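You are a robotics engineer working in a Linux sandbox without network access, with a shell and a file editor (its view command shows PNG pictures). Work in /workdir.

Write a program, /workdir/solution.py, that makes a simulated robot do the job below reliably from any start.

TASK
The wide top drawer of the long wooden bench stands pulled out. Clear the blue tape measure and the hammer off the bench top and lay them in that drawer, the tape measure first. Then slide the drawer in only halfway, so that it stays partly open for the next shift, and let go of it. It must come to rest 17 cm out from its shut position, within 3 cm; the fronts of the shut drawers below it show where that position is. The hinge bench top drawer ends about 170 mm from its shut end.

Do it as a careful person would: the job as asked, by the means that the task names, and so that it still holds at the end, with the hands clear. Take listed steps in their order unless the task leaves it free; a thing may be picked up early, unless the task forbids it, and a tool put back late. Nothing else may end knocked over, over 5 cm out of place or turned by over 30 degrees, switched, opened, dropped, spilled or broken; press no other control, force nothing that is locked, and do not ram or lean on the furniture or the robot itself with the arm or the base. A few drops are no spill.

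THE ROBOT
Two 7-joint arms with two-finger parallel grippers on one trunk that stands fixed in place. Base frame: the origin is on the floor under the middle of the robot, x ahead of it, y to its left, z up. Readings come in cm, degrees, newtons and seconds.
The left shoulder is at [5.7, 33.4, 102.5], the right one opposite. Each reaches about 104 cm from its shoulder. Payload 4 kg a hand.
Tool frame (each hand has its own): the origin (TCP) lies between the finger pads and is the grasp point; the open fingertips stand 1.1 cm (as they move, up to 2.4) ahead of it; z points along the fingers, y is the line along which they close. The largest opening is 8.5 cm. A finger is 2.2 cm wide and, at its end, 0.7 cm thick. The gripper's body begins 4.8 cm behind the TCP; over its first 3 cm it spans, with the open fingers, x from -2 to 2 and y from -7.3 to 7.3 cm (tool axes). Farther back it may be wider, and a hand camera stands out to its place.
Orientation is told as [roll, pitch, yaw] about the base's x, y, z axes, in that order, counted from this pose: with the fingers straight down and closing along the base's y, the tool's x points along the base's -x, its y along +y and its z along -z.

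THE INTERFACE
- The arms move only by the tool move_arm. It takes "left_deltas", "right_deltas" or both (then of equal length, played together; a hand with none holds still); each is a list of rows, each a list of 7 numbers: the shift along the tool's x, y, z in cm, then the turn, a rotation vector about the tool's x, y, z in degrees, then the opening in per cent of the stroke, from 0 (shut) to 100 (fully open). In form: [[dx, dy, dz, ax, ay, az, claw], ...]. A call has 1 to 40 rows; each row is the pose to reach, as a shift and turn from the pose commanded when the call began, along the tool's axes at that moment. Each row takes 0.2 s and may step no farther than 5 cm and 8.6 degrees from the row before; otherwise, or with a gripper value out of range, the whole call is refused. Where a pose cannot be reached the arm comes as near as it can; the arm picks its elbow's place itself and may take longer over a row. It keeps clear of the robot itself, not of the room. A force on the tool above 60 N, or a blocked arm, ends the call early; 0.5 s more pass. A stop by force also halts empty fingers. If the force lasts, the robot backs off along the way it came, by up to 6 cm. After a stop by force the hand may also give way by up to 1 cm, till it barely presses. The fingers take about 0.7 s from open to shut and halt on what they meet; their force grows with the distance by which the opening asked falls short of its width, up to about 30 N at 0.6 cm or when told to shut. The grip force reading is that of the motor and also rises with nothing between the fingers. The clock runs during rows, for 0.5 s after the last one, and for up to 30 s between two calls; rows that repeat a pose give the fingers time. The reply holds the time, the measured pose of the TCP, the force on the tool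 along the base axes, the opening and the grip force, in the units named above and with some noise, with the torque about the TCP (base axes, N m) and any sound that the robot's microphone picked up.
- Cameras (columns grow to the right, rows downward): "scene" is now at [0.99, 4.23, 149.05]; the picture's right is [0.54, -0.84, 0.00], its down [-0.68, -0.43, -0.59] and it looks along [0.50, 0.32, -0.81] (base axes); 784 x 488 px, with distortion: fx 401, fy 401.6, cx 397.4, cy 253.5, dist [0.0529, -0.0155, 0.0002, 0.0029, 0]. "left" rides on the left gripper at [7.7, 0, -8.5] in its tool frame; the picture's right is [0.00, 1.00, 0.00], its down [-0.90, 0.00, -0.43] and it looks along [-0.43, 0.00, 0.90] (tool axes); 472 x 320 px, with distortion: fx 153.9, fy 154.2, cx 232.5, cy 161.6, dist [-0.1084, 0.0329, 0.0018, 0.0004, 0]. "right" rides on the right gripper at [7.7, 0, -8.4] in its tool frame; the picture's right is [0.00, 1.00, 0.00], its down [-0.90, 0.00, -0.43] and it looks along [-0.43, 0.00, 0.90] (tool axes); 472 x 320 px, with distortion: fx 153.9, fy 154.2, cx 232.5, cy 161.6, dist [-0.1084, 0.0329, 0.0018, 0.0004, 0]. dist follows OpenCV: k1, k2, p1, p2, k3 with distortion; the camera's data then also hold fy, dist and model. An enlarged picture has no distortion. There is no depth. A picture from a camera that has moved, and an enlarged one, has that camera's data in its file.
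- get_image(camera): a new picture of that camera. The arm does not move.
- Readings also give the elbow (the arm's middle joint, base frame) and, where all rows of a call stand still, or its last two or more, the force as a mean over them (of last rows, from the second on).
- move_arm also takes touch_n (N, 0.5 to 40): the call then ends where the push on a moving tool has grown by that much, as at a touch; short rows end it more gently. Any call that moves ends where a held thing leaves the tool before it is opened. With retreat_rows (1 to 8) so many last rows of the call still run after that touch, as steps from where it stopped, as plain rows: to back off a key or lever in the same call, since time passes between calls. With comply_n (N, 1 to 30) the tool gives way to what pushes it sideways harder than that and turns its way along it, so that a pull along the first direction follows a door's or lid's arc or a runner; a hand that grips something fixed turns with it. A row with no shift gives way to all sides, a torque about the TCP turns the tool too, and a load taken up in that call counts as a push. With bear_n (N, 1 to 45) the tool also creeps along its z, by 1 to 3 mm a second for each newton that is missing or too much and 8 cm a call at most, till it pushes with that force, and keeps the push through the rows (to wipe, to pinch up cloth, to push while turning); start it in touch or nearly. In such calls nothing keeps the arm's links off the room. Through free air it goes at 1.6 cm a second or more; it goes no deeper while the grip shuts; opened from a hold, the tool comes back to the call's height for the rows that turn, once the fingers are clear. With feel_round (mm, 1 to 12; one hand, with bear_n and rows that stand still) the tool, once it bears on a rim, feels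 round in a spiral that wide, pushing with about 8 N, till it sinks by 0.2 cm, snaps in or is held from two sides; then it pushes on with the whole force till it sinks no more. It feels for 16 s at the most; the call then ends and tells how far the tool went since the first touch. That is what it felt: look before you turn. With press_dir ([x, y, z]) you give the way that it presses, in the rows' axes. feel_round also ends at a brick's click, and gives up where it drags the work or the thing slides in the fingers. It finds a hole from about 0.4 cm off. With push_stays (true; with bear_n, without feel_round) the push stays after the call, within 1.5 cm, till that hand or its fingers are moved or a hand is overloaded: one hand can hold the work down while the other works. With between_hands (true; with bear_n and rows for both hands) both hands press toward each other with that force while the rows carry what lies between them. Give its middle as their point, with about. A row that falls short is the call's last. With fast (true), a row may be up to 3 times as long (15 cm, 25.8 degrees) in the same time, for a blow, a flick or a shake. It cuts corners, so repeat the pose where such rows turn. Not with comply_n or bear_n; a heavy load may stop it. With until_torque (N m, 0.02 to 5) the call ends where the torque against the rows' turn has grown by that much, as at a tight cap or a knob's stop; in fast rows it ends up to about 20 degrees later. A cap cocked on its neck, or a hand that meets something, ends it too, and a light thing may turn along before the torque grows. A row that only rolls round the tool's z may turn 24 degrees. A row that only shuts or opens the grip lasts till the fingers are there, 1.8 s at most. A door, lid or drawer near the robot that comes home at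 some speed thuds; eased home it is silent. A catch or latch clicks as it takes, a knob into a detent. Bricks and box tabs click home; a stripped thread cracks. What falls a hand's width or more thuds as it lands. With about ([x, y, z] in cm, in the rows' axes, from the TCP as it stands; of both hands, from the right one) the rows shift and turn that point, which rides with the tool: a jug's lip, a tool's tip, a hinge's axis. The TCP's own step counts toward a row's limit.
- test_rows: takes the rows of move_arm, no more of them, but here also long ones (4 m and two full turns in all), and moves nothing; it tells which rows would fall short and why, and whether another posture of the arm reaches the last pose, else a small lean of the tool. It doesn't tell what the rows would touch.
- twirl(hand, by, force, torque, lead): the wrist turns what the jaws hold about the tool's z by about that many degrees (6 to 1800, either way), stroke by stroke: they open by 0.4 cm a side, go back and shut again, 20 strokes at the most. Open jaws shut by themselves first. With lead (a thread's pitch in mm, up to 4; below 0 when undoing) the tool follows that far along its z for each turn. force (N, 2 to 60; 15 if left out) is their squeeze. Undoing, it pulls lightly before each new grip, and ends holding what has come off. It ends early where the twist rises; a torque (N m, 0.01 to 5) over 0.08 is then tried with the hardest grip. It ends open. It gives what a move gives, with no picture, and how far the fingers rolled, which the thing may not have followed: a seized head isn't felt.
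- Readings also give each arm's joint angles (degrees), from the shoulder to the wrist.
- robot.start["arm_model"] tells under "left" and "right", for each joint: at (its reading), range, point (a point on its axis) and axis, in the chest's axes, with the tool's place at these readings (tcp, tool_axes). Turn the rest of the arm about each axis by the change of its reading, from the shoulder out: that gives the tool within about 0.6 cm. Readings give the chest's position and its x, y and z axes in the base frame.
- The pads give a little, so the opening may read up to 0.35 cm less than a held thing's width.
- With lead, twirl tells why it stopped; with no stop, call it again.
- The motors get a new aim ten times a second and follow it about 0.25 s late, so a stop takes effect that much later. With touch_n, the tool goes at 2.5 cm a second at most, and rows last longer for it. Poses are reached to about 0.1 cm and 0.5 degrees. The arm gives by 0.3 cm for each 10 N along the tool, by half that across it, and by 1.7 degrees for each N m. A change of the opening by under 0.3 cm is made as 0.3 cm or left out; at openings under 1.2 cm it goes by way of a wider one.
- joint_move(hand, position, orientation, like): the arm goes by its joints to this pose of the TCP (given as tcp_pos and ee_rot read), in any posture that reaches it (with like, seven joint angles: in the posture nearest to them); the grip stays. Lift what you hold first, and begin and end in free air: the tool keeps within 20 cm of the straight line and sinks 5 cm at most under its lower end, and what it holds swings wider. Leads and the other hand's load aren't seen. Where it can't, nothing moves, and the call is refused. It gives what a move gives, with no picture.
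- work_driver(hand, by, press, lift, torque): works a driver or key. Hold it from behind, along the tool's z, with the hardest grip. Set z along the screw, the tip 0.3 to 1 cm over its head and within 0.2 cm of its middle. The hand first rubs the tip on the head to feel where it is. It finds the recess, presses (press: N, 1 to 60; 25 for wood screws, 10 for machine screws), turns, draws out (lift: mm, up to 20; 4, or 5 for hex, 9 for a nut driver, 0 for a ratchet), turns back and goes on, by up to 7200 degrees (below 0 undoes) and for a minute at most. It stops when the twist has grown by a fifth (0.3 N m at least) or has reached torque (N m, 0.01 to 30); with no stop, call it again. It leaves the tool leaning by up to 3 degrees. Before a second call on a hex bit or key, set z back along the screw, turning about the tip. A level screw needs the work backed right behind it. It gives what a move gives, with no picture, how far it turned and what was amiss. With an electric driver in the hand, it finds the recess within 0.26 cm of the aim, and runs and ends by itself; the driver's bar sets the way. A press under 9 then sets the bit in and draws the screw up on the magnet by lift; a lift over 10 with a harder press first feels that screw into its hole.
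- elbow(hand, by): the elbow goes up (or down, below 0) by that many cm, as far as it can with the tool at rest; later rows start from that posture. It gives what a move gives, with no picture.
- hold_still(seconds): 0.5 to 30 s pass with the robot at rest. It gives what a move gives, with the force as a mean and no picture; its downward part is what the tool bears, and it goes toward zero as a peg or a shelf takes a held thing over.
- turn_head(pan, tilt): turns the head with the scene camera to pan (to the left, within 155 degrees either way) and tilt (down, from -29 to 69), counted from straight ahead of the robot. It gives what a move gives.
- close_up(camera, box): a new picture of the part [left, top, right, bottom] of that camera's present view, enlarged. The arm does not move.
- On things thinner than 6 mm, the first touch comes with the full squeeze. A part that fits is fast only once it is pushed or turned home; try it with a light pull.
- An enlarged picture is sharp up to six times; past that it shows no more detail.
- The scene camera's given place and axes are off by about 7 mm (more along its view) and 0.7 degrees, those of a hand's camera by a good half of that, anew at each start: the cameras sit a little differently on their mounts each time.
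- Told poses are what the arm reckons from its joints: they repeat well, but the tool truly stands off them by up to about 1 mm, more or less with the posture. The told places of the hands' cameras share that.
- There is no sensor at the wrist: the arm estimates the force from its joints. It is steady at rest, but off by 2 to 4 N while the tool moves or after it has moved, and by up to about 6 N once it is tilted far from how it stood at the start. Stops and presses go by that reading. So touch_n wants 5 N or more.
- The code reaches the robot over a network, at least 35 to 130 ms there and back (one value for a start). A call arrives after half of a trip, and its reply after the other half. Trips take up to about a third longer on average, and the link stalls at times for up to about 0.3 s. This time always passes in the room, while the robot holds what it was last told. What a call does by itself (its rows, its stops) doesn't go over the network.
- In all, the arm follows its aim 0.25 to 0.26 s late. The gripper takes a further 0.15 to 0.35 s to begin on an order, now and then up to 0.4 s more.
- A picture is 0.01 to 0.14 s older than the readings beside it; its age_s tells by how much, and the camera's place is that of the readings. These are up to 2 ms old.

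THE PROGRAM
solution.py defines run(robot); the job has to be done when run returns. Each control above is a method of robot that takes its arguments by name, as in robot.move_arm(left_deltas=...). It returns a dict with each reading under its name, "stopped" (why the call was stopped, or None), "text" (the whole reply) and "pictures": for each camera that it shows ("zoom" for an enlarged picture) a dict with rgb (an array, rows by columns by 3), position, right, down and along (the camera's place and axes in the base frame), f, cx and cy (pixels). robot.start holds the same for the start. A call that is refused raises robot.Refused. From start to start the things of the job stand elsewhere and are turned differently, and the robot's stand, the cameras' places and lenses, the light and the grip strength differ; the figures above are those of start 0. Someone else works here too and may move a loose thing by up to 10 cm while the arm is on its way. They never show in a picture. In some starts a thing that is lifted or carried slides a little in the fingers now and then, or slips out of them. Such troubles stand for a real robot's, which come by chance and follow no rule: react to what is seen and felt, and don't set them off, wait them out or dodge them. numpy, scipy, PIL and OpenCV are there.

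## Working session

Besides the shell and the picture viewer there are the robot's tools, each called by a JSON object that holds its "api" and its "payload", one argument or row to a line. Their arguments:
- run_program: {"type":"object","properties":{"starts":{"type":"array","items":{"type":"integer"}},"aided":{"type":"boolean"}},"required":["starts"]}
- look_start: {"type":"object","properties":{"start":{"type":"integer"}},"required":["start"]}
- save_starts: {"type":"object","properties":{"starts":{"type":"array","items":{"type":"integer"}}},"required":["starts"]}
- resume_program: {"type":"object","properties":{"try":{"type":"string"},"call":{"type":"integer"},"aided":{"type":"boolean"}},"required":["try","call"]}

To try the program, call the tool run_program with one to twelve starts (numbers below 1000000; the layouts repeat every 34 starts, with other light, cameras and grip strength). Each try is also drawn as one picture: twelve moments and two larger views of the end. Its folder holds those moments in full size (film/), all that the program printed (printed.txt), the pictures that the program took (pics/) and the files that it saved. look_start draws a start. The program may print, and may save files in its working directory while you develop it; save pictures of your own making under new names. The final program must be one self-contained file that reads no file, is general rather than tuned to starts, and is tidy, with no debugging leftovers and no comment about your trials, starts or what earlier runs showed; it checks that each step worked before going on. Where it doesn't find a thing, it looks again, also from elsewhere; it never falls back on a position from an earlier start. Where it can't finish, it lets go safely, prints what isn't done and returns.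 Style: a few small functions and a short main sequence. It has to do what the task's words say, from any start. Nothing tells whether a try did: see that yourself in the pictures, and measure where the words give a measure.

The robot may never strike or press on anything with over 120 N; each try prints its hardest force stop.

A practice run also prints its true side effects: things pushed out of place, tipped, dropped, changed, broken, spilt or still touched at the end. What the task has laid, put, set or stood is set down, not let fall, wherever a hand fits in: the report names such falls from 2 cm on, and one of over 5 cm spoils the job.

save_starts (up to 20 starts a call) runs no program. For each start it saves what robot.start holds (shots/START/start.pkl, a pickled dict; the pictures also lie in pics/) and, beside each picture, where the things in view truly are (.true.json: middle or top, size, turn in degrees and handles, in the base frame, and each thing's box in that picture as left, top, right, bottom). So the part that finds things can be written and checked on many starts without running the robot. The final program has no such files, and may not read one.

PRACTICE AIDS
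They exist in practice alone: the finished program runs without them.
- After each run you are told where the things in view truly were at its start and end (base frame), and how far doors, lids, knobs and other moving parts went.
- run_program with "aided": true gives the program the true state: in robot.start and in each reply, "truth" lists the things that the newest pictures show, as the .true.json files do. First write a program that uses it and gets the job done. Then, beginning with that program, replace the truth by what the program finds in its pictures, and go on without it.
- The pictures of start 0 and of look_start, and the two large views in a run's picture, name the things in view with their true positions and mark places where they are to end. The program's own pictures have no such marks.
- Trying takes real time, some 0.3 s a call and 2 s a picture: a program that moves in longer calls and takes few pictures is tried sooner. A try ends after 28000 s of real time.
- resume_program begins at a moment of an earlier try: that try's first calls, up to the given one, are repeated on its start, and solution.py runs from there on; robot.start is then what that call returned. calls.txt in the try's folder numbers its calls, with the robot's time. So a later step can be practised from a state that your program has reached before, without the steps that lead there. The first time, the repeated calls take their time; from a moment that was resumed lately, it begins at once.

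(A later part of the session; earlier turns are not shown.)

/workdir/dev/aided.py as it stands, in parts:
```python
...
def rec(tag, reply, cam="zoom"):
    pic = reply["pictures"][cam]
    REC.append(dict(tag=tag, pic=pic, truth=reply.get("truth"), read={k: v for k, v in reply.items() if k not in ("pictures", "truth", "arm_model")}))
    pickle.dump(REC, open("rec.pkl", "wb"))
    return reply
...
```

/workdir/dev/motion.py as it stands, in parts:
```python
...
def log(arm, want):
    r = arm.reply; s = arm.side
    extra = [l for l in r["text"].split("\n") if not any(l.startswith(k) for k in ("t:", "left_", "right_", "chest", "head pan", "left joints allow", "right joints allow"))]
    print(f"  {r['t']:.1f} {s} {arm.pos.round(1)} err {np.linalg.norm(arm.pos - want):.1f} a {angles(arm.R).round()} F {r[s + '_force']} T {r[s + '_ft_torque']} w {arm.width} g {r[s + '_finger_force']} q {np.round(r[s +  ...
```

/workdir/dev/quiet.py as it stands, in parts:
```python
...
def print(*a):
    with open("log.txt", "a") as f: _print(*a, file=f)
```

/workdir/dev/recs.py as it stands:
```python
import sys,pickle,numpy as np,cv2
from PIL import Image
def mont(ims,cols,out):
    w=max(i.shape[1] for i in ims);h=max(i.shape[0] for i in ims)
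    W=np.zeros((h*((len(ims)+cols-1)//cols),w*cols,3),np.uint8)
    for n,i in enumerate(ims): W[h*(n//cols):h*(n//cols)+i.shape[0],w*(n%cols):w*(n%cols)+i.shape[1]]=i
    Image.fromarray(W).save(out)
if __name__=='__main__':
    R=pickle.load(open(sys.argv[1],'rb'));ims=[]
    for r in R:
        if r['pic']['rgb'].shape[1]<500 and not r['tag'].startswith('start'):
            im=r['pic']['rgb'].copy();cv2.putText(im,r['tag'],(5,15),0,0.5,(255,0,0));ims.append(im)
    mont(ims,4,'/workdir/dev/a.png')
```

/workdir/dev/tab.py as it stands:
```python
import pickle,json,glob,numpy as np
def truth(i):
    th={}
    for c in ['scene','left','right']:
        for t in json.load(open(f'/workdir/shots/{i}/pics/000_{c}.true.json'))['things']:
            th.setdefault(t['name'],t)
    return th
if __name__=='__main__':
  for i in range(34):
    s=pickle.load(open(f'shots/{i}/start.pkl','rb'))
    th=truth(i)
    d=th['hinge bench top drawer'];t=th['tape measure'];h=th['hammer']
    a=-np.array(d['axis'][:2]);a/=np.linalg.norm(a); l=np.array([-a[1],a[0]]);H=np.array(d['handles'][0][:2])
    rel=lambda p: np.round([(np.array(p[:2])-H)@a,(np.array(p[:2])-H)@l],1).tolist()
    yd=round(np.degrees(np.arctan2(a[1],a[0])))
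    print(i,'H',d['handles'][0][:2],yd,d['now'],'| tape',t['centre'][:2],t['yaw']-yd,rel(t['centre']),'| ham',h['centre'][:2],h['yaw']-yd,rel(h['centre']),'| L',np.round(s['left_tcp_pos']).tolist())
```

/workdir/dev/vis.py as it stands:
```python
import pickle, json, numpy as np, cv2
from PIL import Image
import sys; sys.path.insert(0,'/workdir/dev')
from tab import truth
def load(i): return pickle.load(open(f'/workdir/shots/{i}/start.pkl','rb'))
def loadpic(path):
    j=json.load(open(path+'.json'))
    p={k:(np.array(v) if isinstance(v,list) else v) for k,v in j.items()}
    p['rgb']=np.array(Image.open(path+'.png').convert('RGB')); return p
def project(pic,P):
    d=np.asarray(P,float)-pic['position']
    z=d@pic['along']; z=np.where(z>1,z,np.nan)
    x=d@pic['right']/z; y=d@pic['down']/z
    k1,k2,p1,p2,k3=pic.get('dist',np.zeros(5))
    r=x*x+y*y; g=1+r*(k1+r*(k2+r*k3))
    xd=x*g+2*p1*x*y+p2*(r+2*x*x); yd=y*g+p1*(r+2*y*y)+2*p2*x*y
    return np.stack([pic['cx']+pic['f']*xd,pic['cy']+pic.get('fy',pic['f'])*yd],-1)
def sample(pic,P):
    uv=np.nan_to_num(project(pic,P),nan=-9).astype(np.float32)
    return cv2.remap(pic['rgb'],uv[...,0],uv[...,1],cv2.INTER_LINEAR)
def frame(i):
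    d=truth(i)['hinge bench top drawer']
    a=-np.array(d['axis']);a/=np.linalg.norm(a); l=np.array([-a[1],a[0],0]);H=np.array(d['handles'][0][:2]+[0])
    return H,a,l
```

View /workdir/dev/a.png

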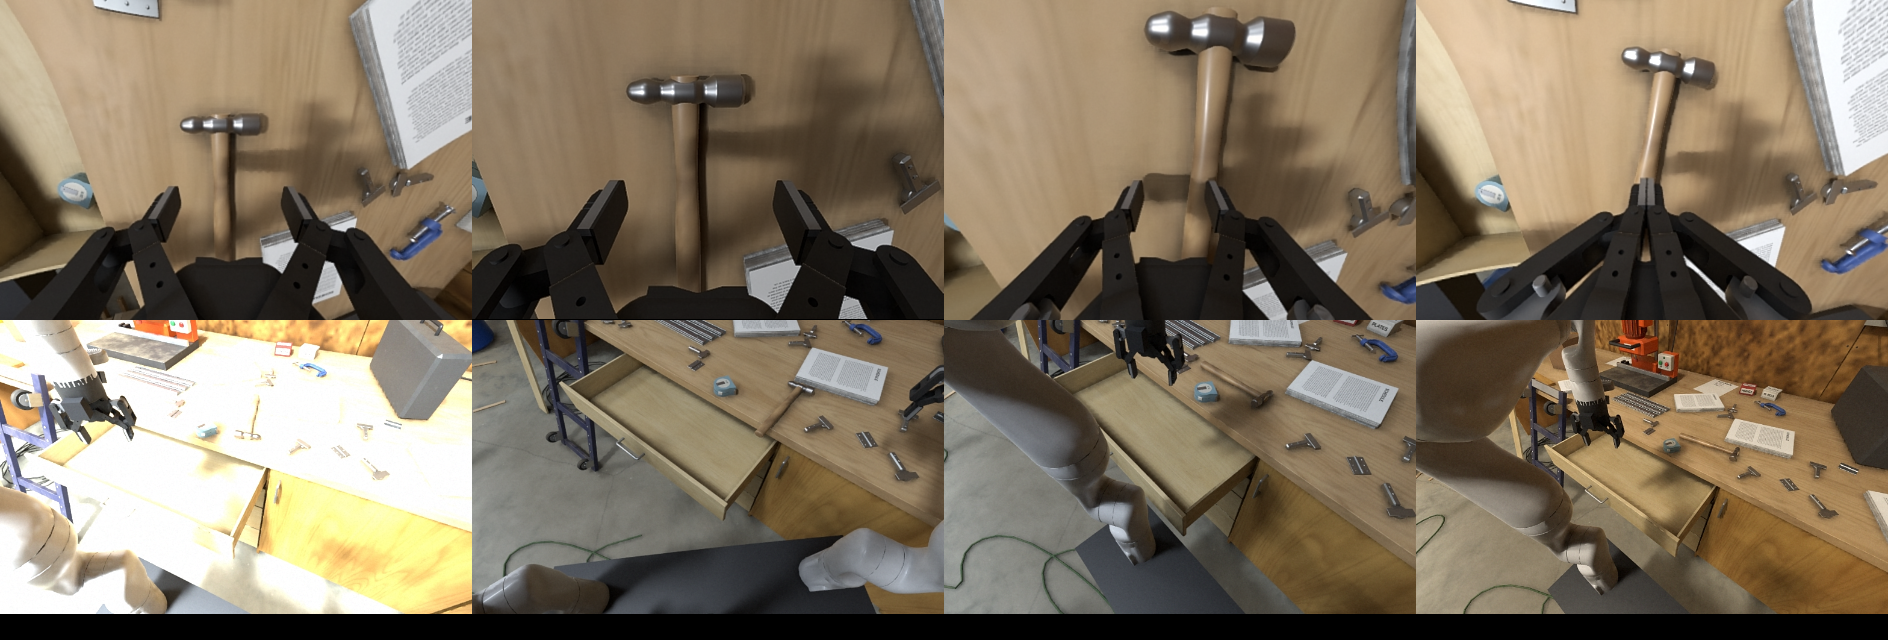

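{"api": "save_starts", "payload": {
  "starts": [34,35,36,37,38,39,40,41,42,43,44,45,46,47,48,49,50,51,52,53]
}}

```text
shots/34: start.pkl, pics/000_scene.true.json, pics/000_right.true.json, pics/000_left.true.json
shots/35: start.pkl, pics/000_scene.true.json, pics/000_right.true.json, pics/000_left.true.json
shots/36: start.pkl, pics/000_scene.true.json, pics/000_right.true.json, pics/000_left.true.json
shots/37: start.pkl, pics/000_scene.true.json, pics/000_right.true.json, pics/000_left.true.json
shots/38: start.pkl, pics/000_scene.true.json, pics/000_right.true.json, pics/000_left.true.json
shots/39: start.pkl, pics/000_scene.true.json, pics/000_right.true.json, pics/000_left.true.json
shots/40: start.pkl, pics/000_scene.true.json, pics/000_right.true.json, pics/000_left.true.json
shots/41: start.pkl, pics/000_scene.true.json, pics/000_right.true.json, pics/000_left.true.json
shots/42: start.pkl, pics/000_scene.true.json, pics/000_right.true.json, pics/000_left.true.json
shots/43: start.pkl, pics/000_scene.true.json, pics/000_right.true.json, pics/000_left.true.json
shots/44: start.pkl, pics/000_scene.true.json, pics/000_right.true.json, pics/000_left.true.json
shots/45: start.pkl, pics/000_scene.true.json, pics/000_right.true.json, pics/000_left.true.json
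shots/46: start.pkl, pics/000_scene.true.json, pics/000_right.true.json, pics/000_left.true.json
shots/47: start.pkl, pics/000_scene.true.json, pics/000_right.true.json, pics/000_left.true.json
shots/48: start.pkl, pics/000_scene.true.json, pics/000_right.true.json, pics/000_left.true.json
shots/49: start.pkl, pics/000_scene.true.json, pics/000_right.true.json, pics/000_left.true.json
shots/50: start.pkl, pics/000_scene.true.json, pics/000_right.true.json, pics/000_left.true.json
shots/51: start.pkl, pics/000_scene.true.json, pics/000_right.true.json, pics/000_left.true.json
shots/52: start.pkl, pics/000_scene.true.json, pics/000_right.true.json, pics/000_left.true.json
shots/53: start.pkl, pics/000_scene.true.json, pics/000_right.true.json, pics/000_left.true.json
```

{"api": "save_starts", "payload": {
  "starts": [54,55,56,57,58,59,60,61,62,63,64,65,66,67,77,111,145,179,101,135]
}}

```text
shots/54: start.pkl, pics/000_scene.true.json, pics/000_right.true.json, pics/000_left.true.json
shots/55: start.pkl, pics/000_scene.true.json, pics/000_right.true.json, pics/000_left.true.json
shots/56: start.pkl, pics/000_scene.true.json, pics/000_right.true.json, pics/000_left.true.json
shots/57: start.pkl, pics/000_scene.true.json, pics/000_right.true.json, pics/000_left.true.json
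shots/58: start.pkl, pics/000_scene.true.json, pics/000_right.true.json, pics/000_left.true.json
shots/59: start.pkl, pics/000_scene.true.json, pics/000_right.true.json, pics/000_left.true.json
shots/60: start.pkl, pics/000_scene.true.json, pics/000_right.true.json, pics/000_left.true.json
shots/61: start.pkl, pics/000_scene.true.json, pics/000_right.true.json, pics/000_left.true.json
shots/62: start.pkl, pics/000_scene.true.json, pics/000_right.true.json, pics/000_left.true.json
shots/63: start.pkl, pics/000_scene.true.json, pics/000_right.true.json, pics/000_left.true.json
shots/64: start.pkl, pics/000_scene.true.json, pics/000_right.true.json, pics/000_left.true.json
shots/65: start.pkl, pics/000_scene.true.json, pics/000_right.true.json, pics/000_left.true.json
shots/66: start.pkl, pics/000_scene.true.json, pics/000_right.true.json, pics/000_left.true.json
shots/67: start.pkl, pics/000_scene.true.json, pics/000_right.true.json, pics/000_left.true.json
shots/77: start.pkl, pics/000_scene.true.json, pics/000_right.true.json, pics/000_left.true.json
shots/111: start.pkl, pics/000_scene.true.json, pics/000_right.true.json, pics/000_left.true.json
shots/145: start.pkl, pics/000_scene.true.json, pics/000_right.true.json, pics/000_left.true.json
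shots/179: start.pkl, pics/000_scene.true.json, pics/000_right.true.json, pics/000_left.true.json
shots/101: start.pkl, pics/000_scene.true.json, pics/000_right.true.json, pics/000_left.true.json
shots/135: start.pkl, pics/000_scene.true.json, pics/000_right.true.json, pics/000_left.true.json
```

```bash
cd /workdir; python3 - <<'E'
from PIL import Image
import numpy as np, os, sys
sys.path.insert(0,'dev')
from tab import truth
for i in sorted(int(d) for d in os.listdir('shots')):
    if i<34: continue
    o=[]
    for c in ['scene','left','right']:
        a=np.array(Image.open(f'shots/{i}/pics/000_{c}.png'))
        o.append(f'{a.mean():.0f}/{(a.min(2)>250).mean():.2f}')
    t=truth(i)
    print(i,' '.join(o), t['hinge bench top drawer']['handles'][0][:2],t['hinge bench top drawer']['now'],t['hammer']['centre'][:2],t['tape measure']['centre'][:2])
E
```

```text
34 128/0.01 108/0.00 101/0.00 [29.8, 67.0] 33.0 [74.6, 36.7] [69.8, 51.6]
35 105/0.00 105/0.00 97/0.00 [19.8, 67.0] 33.0 [74.5, 41.5] [59.8, 51.6]
36 99/0.00 93/0.00 100/0.00 [24.8, 62.0] 33.0 [79.7, 37.7] [64.8, 46.6]
37 119/0.00 101/0.00 101/0.00 [14.8, 72.0] 33.0 [67.6, 54.9] [54.8, 56.6]
38 97/0.00 100/0.00 95/0.00 [24.8, 62.0] 33.0 [69.8, 31.4] [64.8, 46.6]
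39 120/0.00 100/0.00 108/0.00 [24.8, 62.0] 33.0 [70.0, 29.5] [64.8, 46.6]
40 102/0.00 104/0.00 100/0.00 [24.8, 62.0] 33.0 [69.8, 25.1] [64.8, 46.6]
41 129/0.00 124/0.00 108/0.00 [24.8, 62.0] 33.0 [69.7, 32.2] [64.8, 46.6]
42 104/0.00 103/0.00 94/0.00 [24.8, 62.0] 33.0 [77.6, 43.2] [64.8, 46.6]
43 100/0.00 112/0.00 105/0.00 [54.3, 26.3] 33.0 [58.6, -32.5] [71.7, -12.9]
44 106/0.00 91/0.00 89/0.00 [24.8, 67.0] 33.0 [78.8, 40.4] [64.8, 51.6]
45 114/0.00 115/0.00 121/0.00 [19.8, 67.0] 33.0 [74.2, 39.6] [59.8, 51.6]
46 113/0.00 114/0.00 117/0.01 [19.8, 67.0] 33.0 [72.4, 41.3] [59.8, 51.6]
47 99/0.00 100/0.00 85/0.00 [14.8, 72.0] 33.0 [59.8, 37.4] [54.8, 56.6]
48 144/0.02 138/0.00 120/0.01 [24.8, 62.0] 33.0 [69.7, 21.0] [64.8, 46.6]
49 95/0.00 107/0.00 90/0.00 [29.8, 67.0] 33.0 [81.4, 38.2] [69.8, 51.6]
50 100/0.00 98/0.00 99/0.00 [19.8, 67.0] 33.0 [72.7, 43.7] [59.8, 51.6]
51 94/0.00 99/0.00 103/0.00 [19.8, 67.0] 33.0 [65.2, 30.3] [59.8, 51.6]
52 99/0.00 99/0.00 112/0.00 [24.8, 62.0] 33.0 [76.7, 30.7] [64.8, 46.6]
53 130/0.00 124/0.00 116/0.00 [24.8, 62.0] 33.0 [78.1, 33.6] [64.8, 46.6]
54 127/0.00 115/0.00 120/0.00 [14.8, 72.0] 33.0 [67.8, 40.7] [54.8, 56.6]
55 106/0.00 108/0.00 106/0.00 [19.8, 67.0] 33.0 [73.4, 37.4] [59.8, 51.6]
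56 112/0.00 106/0.00 114/0.01 [24.8, 62.0] 33.0 [70.7, 29.4] [64.8, 46.6]
57 108/0.00 107/0.00 104/0.00 [19.8, 67.0] 33.0 [73.1, 43.9] [59.8, 51.6]
58 116/0.00 115/0.00 101/0.00 [24.8, 62.0] 33.0 [78.0, 33.2] [64.8, 46.6]
59 121/0.00 110/0.00 112/0.00 [19.8, 67.0] 33.0 [73.0, 41.1] [59.8, 51.6]
60 111/0.00 117/0.00 100/0.00 [29.8, 67.0] 33.0 [75.5, 27.9] [69.8, 51.6]
61 100/0.00 87/0.00 83/0.00 [19.8, 67.0] 33.0 [64.8, 32.8] [59.8, 51.6]
62 116/0.00 118/0.00 108/0.00 [19.8, 67.0] 33.0 [77.0, 38.0] [59.8, 51.6]
63 125/0.01 109/0.00 122/0.01 [24.8, 62.0] 33.0 [82.0, 33.0] [64.8, 46.6]
64 121/0.00 111/0.00 97/0.00 [24.8, 62.0] 33.0 [82.0, 33.0] [64.8, 46.6]
65 115/0.01 97/0.00 80/0.00 [24.8, 62.0] 33.0 [82.0, 33.0] [64.8, 46.6]
66 111/0.00 105/0.00 99/0.00 [24.8, 62.0] 33.0 [82.0, 33.0] [64.8, 46.6]
67 111/0.00 124/0.00 100/0.00 [24.8, 62.0] 33.0 [82.0, 33.0] [64.8, 46.6]
77 136/0.00 119/0.00 127/0.00 [54.3, 26.3] 33.0 [58.6, -32.5] [71.7, -12.9]
101 108/0.00 134/0.01 93/0.00 [24.8, 62.0] 33.0 [82.0, 33.0] [64.8, 46.6]
111 106/0.00 114/0.00 103/0.00 [54.3, 26.3] 33.0 [58.6, -32.5] [71.7, -12.9]
135 101/0.00 90/0.00 90/0.00 [24.8, 62.0] 33.0 [82.0, 33.0] [64.8, 46.6]
145 98/0.00 109/0.00 99/0.00 [54.3, 26.3] 33.0 [58.6, -32.5] [71.7, -12.9]
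179 129/0.00 125/0.00 105/0.00 [54.3, 26.3] 33.0 [58.6, -32.5] [71.7, -12.9]
```

```bash
cd /workdir/dev; cat >> vis.py <<'E'
import glob,re
def recs(pattern='/workdir/runs/*/rec.pkl'):
    for f in sorted(glob.glob(pattern)):
        s=int(re.search(r'start(\d+)',f).group(1))
        for r in pickle.load(open(f,'rb')):
            r['start']=s; r['run']=f.split('/')[-2]; yield r
def tr(r,name): return next((t for t in r['truth'] or [] if t['name']==name),None)
def unit(a): return np.array([np.cos(np.radians(a)), np.sin(np.radians(a)), 0.0])
E
cat > geo.py <<'E'
from vis import *
from recs import mont
R=list(recs())
def peaks(tag,pts,axis,xs):
    acc=[]
    for r in R:
        if r['tag']!=tag: continue
        H,a,l=frame(r['start']%34)
        P=H+pts[...,:1]*a+pts[...,1:2]*l+pts[...,2:]*[0,0,1]
        im=sample(r['pic'],P).astype(float)
        acc.append(np.log(im+10).mean(axis))
    p=np.mean(acc,0); g=np.gradient(p,axis=0); m=np.linalg.norm(g,axis=1)
    return [(round(xs[i],1),round(float(m[i]*np.sign(g[i].sum())*100))) for i in range(1,len(xs)-1) if m[i]>m[i-1] and m[i]>=m[i+1] and m[i]>0.008]
us=np.arange(-2,45,.1)
for tag in ['drawer','end','survey','start_left','start_scene']:
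  for z in [85.3]:
    vs=np.r_[np.arange(-8,8,.5)] if tag!='survey' else np.arange(-28,-12,.5)
    pts=np.stack(np.broadcast_arrays(us[:,None],vs[None],z),-1)
    print(tag,z,'u',peaks(tag,pts,1,us))
vs=np.r_[np.arange(-48,-38,.1),np.arange(38,48,.1)]
for tag in ['drawer','survey','start_left','start_right','start_scene']:
  for z,uu in [(83,np.arange(15,30,.5)),(85.3,np.arange(3.8,4.8,.2))]:
    pts=np.stack(np.broadcast_arrays(uu[None],vs[:,None],z),-1)
    print(tag,z,'v',peaks(tag,pts,1,vs))
ims=[]
res=.05
for tag,nm in [('hoverzoom_hammer','hammer'),('survey_zoom','hammer'),('hoverzoom_tape measure','tape measure')]:
  acc=[]
  for r in R:
    t=tr(r,nm)
    if r['tag']!=tag or not t or t['centre'][2]<85: continue
    a=unit(t['yaw']);l=unit(t['yaw']+90);c=np.array(t['centre']);c[2]=91.4 if nm=='hammer' else 93.3
    P=c+np.arange(-18,18,res)[None,:,None]*a+np.arange(7,-7,-res)[:,None,None]*l
    acc.append(sample(r['pic'],P))
  for im in (np.mean(acc,0).astype(np.uint8),acc[1].copy()):
    for x in range(-18,18,1): cv2.line(im,(int((x+18)/res),0),(int((x+18)/res),12 if x%5==0 else 5),(255,0,0))
    for y in range(-7,7): cv2.line(im,(0,int((7-y)/res)),(12 if y%5==0 else 5,int((7-y)/res)),(255,0,0))
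    ims.append(im)
mont(ims,2,'a.png')
E
python3 geo.py | sed 's/np.float64//g'
```

```text
drawer 85.3 u [((-1.3), 1), ((-1.0), 1), ((1.3), 1), ((1.6), 2), ((1.9), -1), ((2.2), -1), ((2.7), 5), ((3.5), 6), ((4.3), -13), ((5.1), -28), ((5.4), -28), ((5.9), 13), ((6.2), -5), ((6.8), 16), ((7.5), -2), ((8.0), -3), ((9.1), -9), ((9.7), -11), ((10.3), 6), ((11.1), 7), ((12.1), 10), ((12.5), 10), ((14.0), 7), ((18.6), 1), ((18.8), 1), ((19.4), -2), ((19.9), -6), ((20.3), -4), ((20.6), -4), ((20.9), -4), ((21.1), -4), ((22.0), 6), ((22.3), 8), ((29.0), -1), ((33.5), -1), ((35.4), -4), ((36.3), -1), ((36.8), 1), ((37.3), -3), ((38.1), 2)]
end 85.3 u [((-1.6), 5), ((2.2), -2), ((2.5), -2), ((3.0), -1), ((3.5), 2), ((4.3), 1), ((4.5), 1), ((9.6), 1), ((9.9), 1), ((16.4), 3), ((17.0), -3), ((17.4), 1), ((17.7), -4), ((18.4), 3), ((18.8), 4), ((19.4), 5), ((20.8), -30), ((21.1), -30), ((22.0), 18), ((23.1), -12), ((23.6), -14), ((24.2), 4), ((24.9), 4), ((25.2), 4), ((26.3), 9), ((26.6), 9), ((26.8), 9), ((28.2), 10), ((32.8), 1), ((33.0), 1), ((33.5), -2), ((33.8), -1), ((34.4), -6), ((35.0), 5), ((35.4), -1), ((35.9), 1), ((36.2), -2), ((36.6), 2), ((36.8), -1), ((38.1), -1), ((38.5), -1), ((39.1), -1), ((39.7), -1), ((39.9), -1), ((40.7), -1), ((41.4), -1), ((41.6), -1), ((41.9), -1), ((42.3), -1), ((43.8), -1), ((44.2), -2)]
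survey 85.3 u [((-0.7), 1), ((-0.4), 1), ((0.1), 1), ((0.5), 1), ((1.0), 2), ((2.1), 3), ((2.8), 2), ((3.1), 2), ((3.3), 2), ((3.9), -1), ((4.1), 1), ((4.6), -2), ((5.2), -2), ((5.8), -1), ((6.6), 10), ((8.6), 4), ((10.6), -2), ((11.7), -5), ((12.4), -4), ((14.1), 7), ((15.7), 11), ((25.1), -1), ((25.7), -1), ((27.2), 1), ((27.6), 1), ((27.9), 1), ((34.5), -1), ((35.3), -2), ((43.8), -2), ((44.8), -2)]
start_left 85.3 u [((-1.7), 2), ((-0.6), 1), ((-0.1), -1), ((0.4), 2), ((0.7), -2), ((1.3), -2), ((1.7), 2), ((2.2), -2), ((2.5), 1), ((2.7), 1), ((3.6), 5), ((5.1), -23), ((5.5), -26), ((6.2), 13), ((6.6), -4), ((7.0), 3), ((7.5), -3), ((7.7), 1), ((8.2), 2), ((9.4), 7), ((9.9), 6), ((11.4), 6), ((12.3), 2), ((32.2), -2), ((32.7), -1), ((34.0), -2), ((34.6), -2), ((35.2), -2), ((36.4), 4), ((37.6), 1)]
start_scene 85.3 u [((-1.4), -2), ((-0.3), 1), ((3.7), 3), ((5.2), -7), ((6.4), 2), ((7.1), 1), ((11.0), 1), ((11.3), 1), ((32.0), -2), ((32.9), -3), ((34.0), -3), ((35.4), -1), ((36.4), 7), ((37.2), -1), ((38.3), 3), ((39.4), -1), ((40.1), 2)]
drawer 83 v [((-47.5), -1), ((-46.7), -1), ((-45.2), -1), ((-44.3), 6), ((-43.3), 6), ((-42.2), -5), ((-38.1), -13), ((42.7), 9), ((43.9), -14), ((44.5), 1), ((45.3), -3), ((45.8), 1), ((46.3), 1)]
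drawer 85.3 v [((-47.6), 1), ((-47.2), -1), ((-45.4), 8), ((-44.3), 13), ((-43.6), 4), ((-42.9), -1), ((-41.9), -1), ((38.0), 23), ((42.8), 1), ((43.4), 1), ((43.9), -1), ((44.8), -3)]
survey 83 v [((-47.4), -1), ((-46.6), -1), ((-46.2), -1), ((-44.4), -1), ((-43.5), 3), ((-42.5), -2), ((-41.7), -2), ((-40.8), -1), ((-39.9), -1), ((-38.8), 1), ((-38.5), 2), ((-38.1), 57), ((40.5), 2), ((42.9), 5), ((44.1), -9), ((44.7), 2), ((45.8), -5), ((47.7), -15)]
survey 85.3 v [((-47.3), -4), ((-47.0), -4), ((-46.5), -6), ((-45.7), -1), ((-44.0), 4), ((-43.3), -5), ((-41.5), 1), ((-41.0), 4), ((-40.8), 4), ((-40.3), 2), ((-39.9), 3), ((-39.1), 5), ((-38.5), 4), ((-38.1), 106), ((39.2), -20), ((39.7), -29), ((40.2), -42)]
start_left 83 v [((-43.8), 7), ((-42.4), -2), ((-40.7), -2), ((-38.4), 2), ((38.0), -26), ((39.4), -1), ((39.8), -1), ((40.1), -1), ((40.5), -1), ((40.9), -1), ((41.2), -1), ((41.8), 5), ((42.1), 3), ((42.8), -5), ((43.1), -5), ((43.5), -2), ((44.4), -5), ((44.6), -5), ((45.0), -3), ((45.3), -2), ((45.7), -2), ((46.2), -2), ((46.5), -2), ((46.8), -2), ((47.3), -2), ((47.5), -2)]
start_left 85.3 v [((-47.7), -1), ((-46.4), -2), ((-46.2), -2), ((-44.7), 14), ((-43.7), 1), ((-39.5), 1), ((-39.3), 1), ((38.0), -124), ((38.6), -13), ((38.9), -13), ((39.1), -15), ((41.1), -7), ((41.3), -9), ((41.6), -9), ((44.7), -6), ((45.0), -8)]
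start_right 83 v [((-47.4), -3), ((-46.7), -3), ((-45.7), -1), ((-43.1), 18), ((-41.9), -2), ((-41.5), 2), ((38.0), -236)]
start_right 85.3 v [((-47.4), 1), ((-46.8), -1), ((-45.9), -2), ((-45.3), -3), ((-44.2), 15), ((38.0), -201)]
start_scene 83 v [((-47.9), -1), ((-47.4), -1), ((-47.0), -4), ((-46.4), 1), ((-45.8), -1), ((-45.2), 2), ((-44.4), 3), ((-43.9), 10), ((-43.3), 10), ((-42.8), 6), ((-42.2), 5), ((-41.4), 4), ((38.0), -40), ((42.1), 1), ((43.4), -1), ((44.4), 3), ((45.6), -3), ((47.5), -1)]
start_scene 85.3 v [((-47.5), -6), ((-47.2), -5), ((-46.7), -5), ((-46.2), -6), ((-45.5), -3), ((-45.2), 2), ((-44.7), 11), ((-43.5), 7), ((-42.8), 3), ((-40.9), -1), ((-38.1), 19), ((38.2), -1), ((40.9), -1), ((43.1), -3), ((44.0), -3), ((45.3), -6), ((45.8), 5), ((46.5), -2), ((46.9), 1), ((47.5), -4)]
```

View /workdir/dev/a.png

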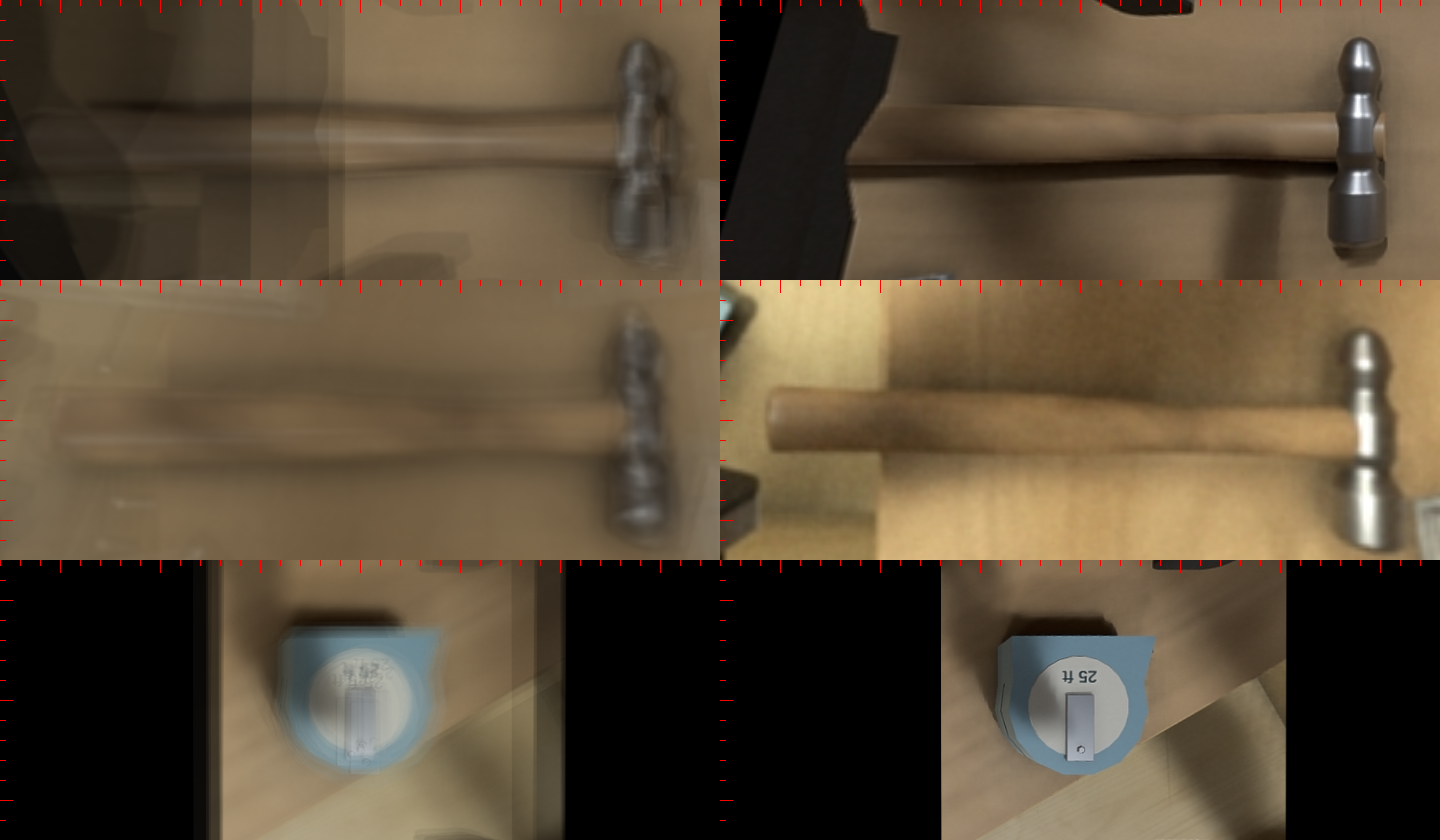

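```bash
cd /workdir/dev; cat > see.py <<'E'
import cv2
import numpy as np
from collections import namedtuple

UP = np.array([0.0, 0.0, 1.0])
BENCH_Z, FLOOR_Z, RIM_Z, SIDE_Z = 90.0, 73.2, 85.3, 83.5


def unit(a):
    return np.array([np.cos(np.radians(a)), np.sin(np.radians(a)), 0.0])


class Place(namedtuple("Place", "x y yaw")):
    """A position and direction on the floor plan."""

    def at(self, u, v, z=0.0):
        c, s, _ = unit(self.yaw)
        return np.stack(np.broadcast_arrays(self.x + c * u - s * v, self.y + s * u + c * v, z), -1)

    def local(self, points):
        d = np.asarray(points) - self.at(0, 0)
        return d @ unit(self.yaw), d @ unit(self.yaw + 90)


def top_view(pic, points):
    """The picture's colours at a grid of points, and where it shows them."""
    d = points - pic["position"]
    depth = np.maximum(d @ pic["along"], 1e-3)
    x, y = np.clip(d @ pic["right"] / depth, -3, 3), np.clip(d @ pic["down"] / depth, -3, 3)
    k1, k2, p1, p2, k3 = pic.get("dist", np.zeros(5))
    r = x * x + y * y
    gain = 1 + r * (k1 + r * (k2 + r * k3))
    col = pic["cx"] + pic["f"] * (x * gain + 2 * p1 * x * y + p2 * (r + 2 * x * x))
    row = pic["cy"] + pic.get("fy", pic["f"]) * (y * gain + p1 * (r + 2 * y * y) + 2 * p2 * x * y)
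    h, w = pic["rgb"].shape[:2]
    seen = (col > 1) & (col < w - 2) & (row > 1) & (row < h - 2) & (r < 4)
    if "jaws" in pic:
        seen &= y < np.interp(abs(x) + (8.5 - pic["jaws"]) / 24, [0.3, 0.31, 0.52, 0.72, 1.05, 2], [0.6, 0.1, 0.1, 0.36, 0.42, 1])
    rgb = cv2.remap(pic["rgb"].astype(np.float32), col.astype(np.float32), row.astype(np.float32), cv2.INTER_LINEAR,
                    borderMode=cv2.BORDER_REPLICATE)
    return rgb, seen


def grid(centre, half, cell, z):
    steps = np.arange(-half, half + cell / 2, cell)
    return Place(centre[0], centre[1], 0).at(steps[None], steps[:, None], z)


def edge_map(rgb, seen, cell, blur, floor):
    """Edge strength (0 to 1) with twice the angle of the edge's normal, as complex numbers."""
    shade = cv2.GaussianBlur(np.log(rgb + 12), (0, 0), blur / cell)
    gy, gx = np.gradient(shade, cell, axis=(0, 1))
    g = gx + 1j * gy
    return (seen * (g * g).mean(2) / ((abs(g) ** 2).mean(2) + floor ** 2)).astype(np.complex64)


def line(a, b, step=1.0):
    return np.linspace(a, b, int(np.hypot(*np.subtract(b, a)) / step) + 1)


def along(layer, outline, yaw, cell):
    """For every cell, the layer's mean over an outline set down there at this yaw."""
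    shifts = np.rint(Place(0, 0, yaw).at(*outline.T)[:, :2] / cell).astype(int)
    pad, (h, w) = abs(shifts).max(), layer.shape
    padded = np.pad(layer.astype(np.float32), pad)
    total = np.zeros((h, w), np.float32)
    for dx, dy in shifts + pad:
        total += padded[dy:dy + h, dx:dx + w]
    return total / len(shifts)


def facing(edges, normal):
    return (edges * np.complex64(np.exp(-2j * np.radians(normal)))).real


def best_place(points, yaws, rate):
    best = -np.inf, None
    for yaw in yaws:
        score = rate(yaw)
        at = np.unravel_index(score.argmax(), score.shape)
        if score[at] > best[0]:
            best = float(score[at]), Place(*points[at][:2], yaw)
    return best


HANDLE = np.vstack([line((-2.5, s * 1.2), (-9, s * 1.2)) for s in (1, -1)] + [line((-11, s * 1.45), (-28, s * 1.6)) for s in (1, -1)])
FLANKS = np.vstack([line((-4, s * 4), (-28, s * 4), 2) for s in (1, -1)])
CORE = line((-3, 0), (-28, 0), 1.5)
HEAD = np.vstack([line((u, -4.5), (u, 4.5)) for u in (-0.6, 0.6)])
CHIN = np.array([(-2.4, v) for v in (-4.5, -3, -1, 0, 1, 3, 4.5)] + [(2.3, v) for v in (-4, -2, 2, 4)] + [(0, 6.6), (0, -6.6)])


def match_hammer(pic, centre, half, cell, yaws, level, parts=None):
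    points = grid(centre, half, cell, level + 1.4)
    rgb, seen = top_view(pic, points)
    edges = edge_map(rgb, seen, cell, 0.2, 0.2)
    soft = cv2.GaussianBlur(rgb, (0, 0), 0.2 / cell) + 4
    warmth = (soft[..., 0] - soft[..., 2]) / soft.sum(2)
    steel = np.clip(1.6 - 1.8 * warmth / np.percentile(warmth[seen], 65), 0, 1)

    def rate(yaw):
        def mean(layer, outline):
            return along(layer * seen, outline, yaw, cell) / np.maximum(along(seen, outline, yaw, cell), 0.5)
        sides = facing(edges, yaw + 90)
        handle = mean(sides, HANDLE) - 0.5 * mean(abs(sides), FLANKS)
        head = mean(steel, HEAD) - mean(steel, CHIN)
        return np.maximum(handle, 0) ** 0.5 * np.maximum(head, 0) * mean(1 - steel, CORE)
    return best_place(points, yaws, rate)
E
cat > t_ham.py <<'E'
from vis import *
import see, time, sys
from see import *
from recs import mont
R=[r for r in recs() if r['tag'] in sys.argv[1].split(',')]
for r in R:
    t=tr(r,'hammer'); pic=r['pic']
    if not t or t['centre'][2]>95: continue
    if pic['rgb'].shape[1]<500: pic['jaws']=8.5 if 'down' not in r['tag'] else 5.5
    lev=90 if t['centre'][2]>85 else 73.2
    head=np.array(t['centre'])+13.9*unit(t['yaw'])+0.3*unit(t['yaw']+90)
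    t0=time.time()
    c=pic['position']+15*unit(0) if 'survey' in r['tag'] else pic['position']
    s,p=match_hammer(pic,c,42 if 'survey' in r['tag'] else 32,0.35,range(0,360,4),lev)
    P=Place(head[0],head[1],t['yaw'])
    print(r['start'],r['tag'],round(s,2),np.round(P.local(p.at(0,0)),1),(p.yaw-t['yaw']+180)%360-180,round(time.time()-t0,1))
E
python3 t_ham.py survey,survey_zoom | paste - - ; python3 t_ham.py hover_hammer,down_hammer,laid_hammer,laidtop_hammer | paste - -
```

```text
0 survey 0.42 [ 0.5 -1.8] -4.0 0.5	0 survey_zoom 0.42 [ 0.5 -1.8] -4.0 0.4
0 survey 0.41 [ 0.3 -1.9] -4.0 0.4	0 survey_zoom 0.43 [ 0.3 -1.9] -4.0 0.4
1 survey 0.27 [0.4 0. ] 2.0 0.4	1 survey_zoom 0.31 [0.4 1.1] 2.0 0.4
1 survey 0.28 [0.4 1. ] 2.0 0.4	1 survey_zoom 0.32 [0.4 1. ] 2.0 0.4
13 survey 0.38 [ 0.2 -0.4] 0.0 0.4	13 survey_zoom 0.37 [-0.2 -0.3] 0.0 0.4
13 survey 0.37 [-0.1 -0.6] 0.0 0.4	13 survey_zoom 0.38 [-0.1 -0.6] 0.0 0.4
15 survey 0.18 [-0.4 -1.4] -2.0 0.4	15 survey_zoom 0.24 [-0.4 -1.5] -2.0 0.4
15 survey 0.19 [-0.4  0.1] 2.0 0.4	15 survey_zoom 0.23 [-0.4 -1.7] -2.0 0.4
2 survey 0.21 [-41.6  -6.9] -164.0 0.4	2 survey_zoom 0.21 [ 0.3 -0.6] 0.0 0.4
2 survey 0.19 [-41.7  -6.7] -164.0 0.4	2 survey_zoom 0.22 [ 0.6 -0.5] 0.0 0.4
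24 survey 0.22 [ 0.1 -0.3] 0.0 0.4	24 survey_zoom 0.28 [ 0.4 -0.4] 0.0 0.4
24 survey 0.22 [ 0.4 -0.1] 0.0 0.4	24 survey_zoom 0.28 [ 0.4 -0.5] 0.0 0.4
26 survey 0.33 [-0.   0.2] 0.0 0.4	26 survey_zoom 0.37 [-0.4  0.3] 0.0 0.4
26 survey 0.31 [-0.1 -0.1] 0.0 0.4	26 survey_zoom 0.34 [-0.3  0.4] 0.0 0.4
28 survey 0.23 [-0.7 -0.2] 1.0 0.4	28 survey_zoom 0.25 [-0.7 -0.2] 1.0 0.4
28 survey 0.21 [-0.9 -0.2] 1.0 0.4	28 survey_zoom 0.23 [-0.5 -0.3] 1.0 0.4
3 survey 0.3 [-36.8  -0. ] -180.0 0.4	3 survey_zoom 0.33 [-36.8  -0. ] -180.0 0.4
3 survey 0.29 [-36.7  -0.1] -180.0 0.4	3 survey_zoom 0.36 [-36.4  -0.1] -180.0 0.4
33 survey 0.25 [ 1.  -0.3] 1.0 0.4	33 survey_zoom 0.34 [ 1.  -0.3] 1.0 0.4
33 survey 0.3 [ 0.7 -0.4] 1.0 0.4	33 survey_zoom 0.31 [ 0.7 -0.4] 1.0 0.4
9 survey 0.52 [-0.4 -0.8] 0.0 0.4	9 survey_zoom 0.56 [-0.2 -0.6] 0.0 0.4
9 survey 0.51 [-0.2  0. ] 0.0 0.4	9 survey_zoom 0.57 [-0.2 -0.5] 0.0 0.4
0 hover_hammer 0.29 [0.6 0. ] -4.0 0.3	0 down_hammer 0.21 [ 5.7 -8.5] 0.0 0.3
0 laid_hammer 0.29 [-13.9  -7.3] 167.0 0.3	0 laidtop_hammer 0.26 [ 0.3 -1.4] -9.0 0.3
1 hover_hammer 0.5 [ 0.2 -0.5] -2.0 0.3	1 down_hammer 0.35 [-0.1  0.1] 0.0 0.3
1 laid_hammer 0.1 [11.9 39.7] 68.0 0.3	1 laidtop_hammer 0.21 [-11.4  38.8] -160.0 0.3
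13 hover_hammer 0.4 [-0.5 -1.3] 4.0 0.3	13 down_hammer 0.26 [ 6.9 -2.9] -44.0 0.3
13 laid_hammer 0.24 [ 0.1 -0.5] -2.0 0.3	13 laidtop_hammer 0.37 [-0.1 -1.4] -2.0 0.3
15 hover_hammer 0.25 [ 8.  -6.6] -22.0 0.3	15 down_hammer 0.25 [ 3.6 10.9] 90.0 0.3
2 hover_hammer 0.29 [ -4.4 -21. ] -108.0 0.3	2 down_hammer 0.25 [1.8 6.8] 88.0 0.3
2 laid_hammer 0.26 [-14.2  11.8] 174.0 0.3	2 laidtop_hammer 0.43 [-0.2 -0.6] 2.0 0.3
24 hover_hammer 0.36 [-0.3 -1. ] -4.0 0.3	24 down_hammer 0.2 [7.5 9.1] 60.0 0.3
24 laid_hammer 0.27 [-11.2  10. ] 179.0 0.3	24 laidtop_hammer 0.43 [ 0.1 -0.5] 3.0 0.3
26 hover_hammer 0.33 [0.5 0. ] 4.0 0.3	26 down_hammer 0.25 [-0.7 -0.2] 168.0 0.3
26 laid_hammer 0.07 [-32.5  36.7] 89.0 0.3	26 laidtop_hammer 0.3 [-36.8   1.6] 177.0 0.3
28 hover_hammer 0.34 [ 0.4 -1.7] 1.0 0.3	28 down_hammer 0.55 [ 0.6 -1.2] -7.0 0.3
28 laid_hammer 0.26 [-0.1  0.2] -2.0 0.3	28 laidtop_hammer 0.33 [-0.  -0.9] -2.0 0.3
3 hover_hammer 0.57 [ 0.7 -1.4] -4.0 0.3	3 down_hammer 0.65 [1.7 1.7] 8.0 0.3
3 laid_hammer 0.37 [ 0.9 -1.5] -6.0 0.3	3 laidtop_hammer 0.42 [ 0.5 -1.5] -6.0 0.3
33 hover_hammer 0.39 [ 1.5 -1.2] 1.0 0.3	33 down_hammer 0.48 [1.6 1.6] 1.0 0.3
33 laid_hammer 0.26 [1.  0.2] -2.0 0.3	33 laidtop_hammer 0.37 [ 0.9 -0.6] -2.0 0.3
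9 hover_hammer 0.57 [-0.6 -0.9] 0.0 0.3	9 down_hammer 0.34 [5.5 0.7] 0.0 0.3
```

```bash
cd /workdir/dev; cat > v_ham.py <<'E'
from vis import *
import see, time, sys
from see import *
from recs import mont
ims=[]
want=[(3,'survey_zoom'),(2,'survey_zoom'),(15,'survey_zoom'),(28,'survey_zoom'),(2,'hover_hammer'),(15,'hover_hammer'),(0,'down_hammer'),(13,'down_hammer'),(24,'down_hammer'),(0,'laid_hammer')]
R=list(recs())
for s,tag in want:
    r=[r for r in R if r['start']==s and r['tag']==tag][0]
    t=tr(r,'hammer'); pic=r['pic']
    pic['jaws']=8.5 if 'down' not in r['tag'] else 5.5
    lev=90 if t['centre'][2]>85 else 73.2
    P=Place(*t['centre'][:2],t['yaw']);cell=.12
    pts=P.at(np.arange(-26,26,cell)[None],np.arange(9,-9,-cell)[:,None],lev+1.4)
    rgb,seen=top_view(pic,pts)
    edges = edge_map(rgb, seen, cell, 0.15, 0.2)
    soft = cv2.GaussianBlur(rgb, (0, 0), 0.15 / cell) + 4
    warmth = (soft[..., 0] - soft[..., 2]) / soft.sum(2)
    steel = np.clip(warmth / np.percentile(warmth[seen], 65)/1.3, 0, 1)
    g=lambda a: np.repeat((np.clip(a,0,1)*255).astype(np.uint8)[...,None],3,2)
    red=(soft[...,0]-soft[...,1])/soft.sum(2); red=red/np.median(red[seen])/2
    ims+=[(rgb*(0.5+0.5*seen[...,None])).astype(np.uint8),g(facing(edges,90)*.5+.5),g(steel),g(red)]
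mont(ims,4,'a.png')
E
python3 v_ham.py
```

```text
(no output)
```

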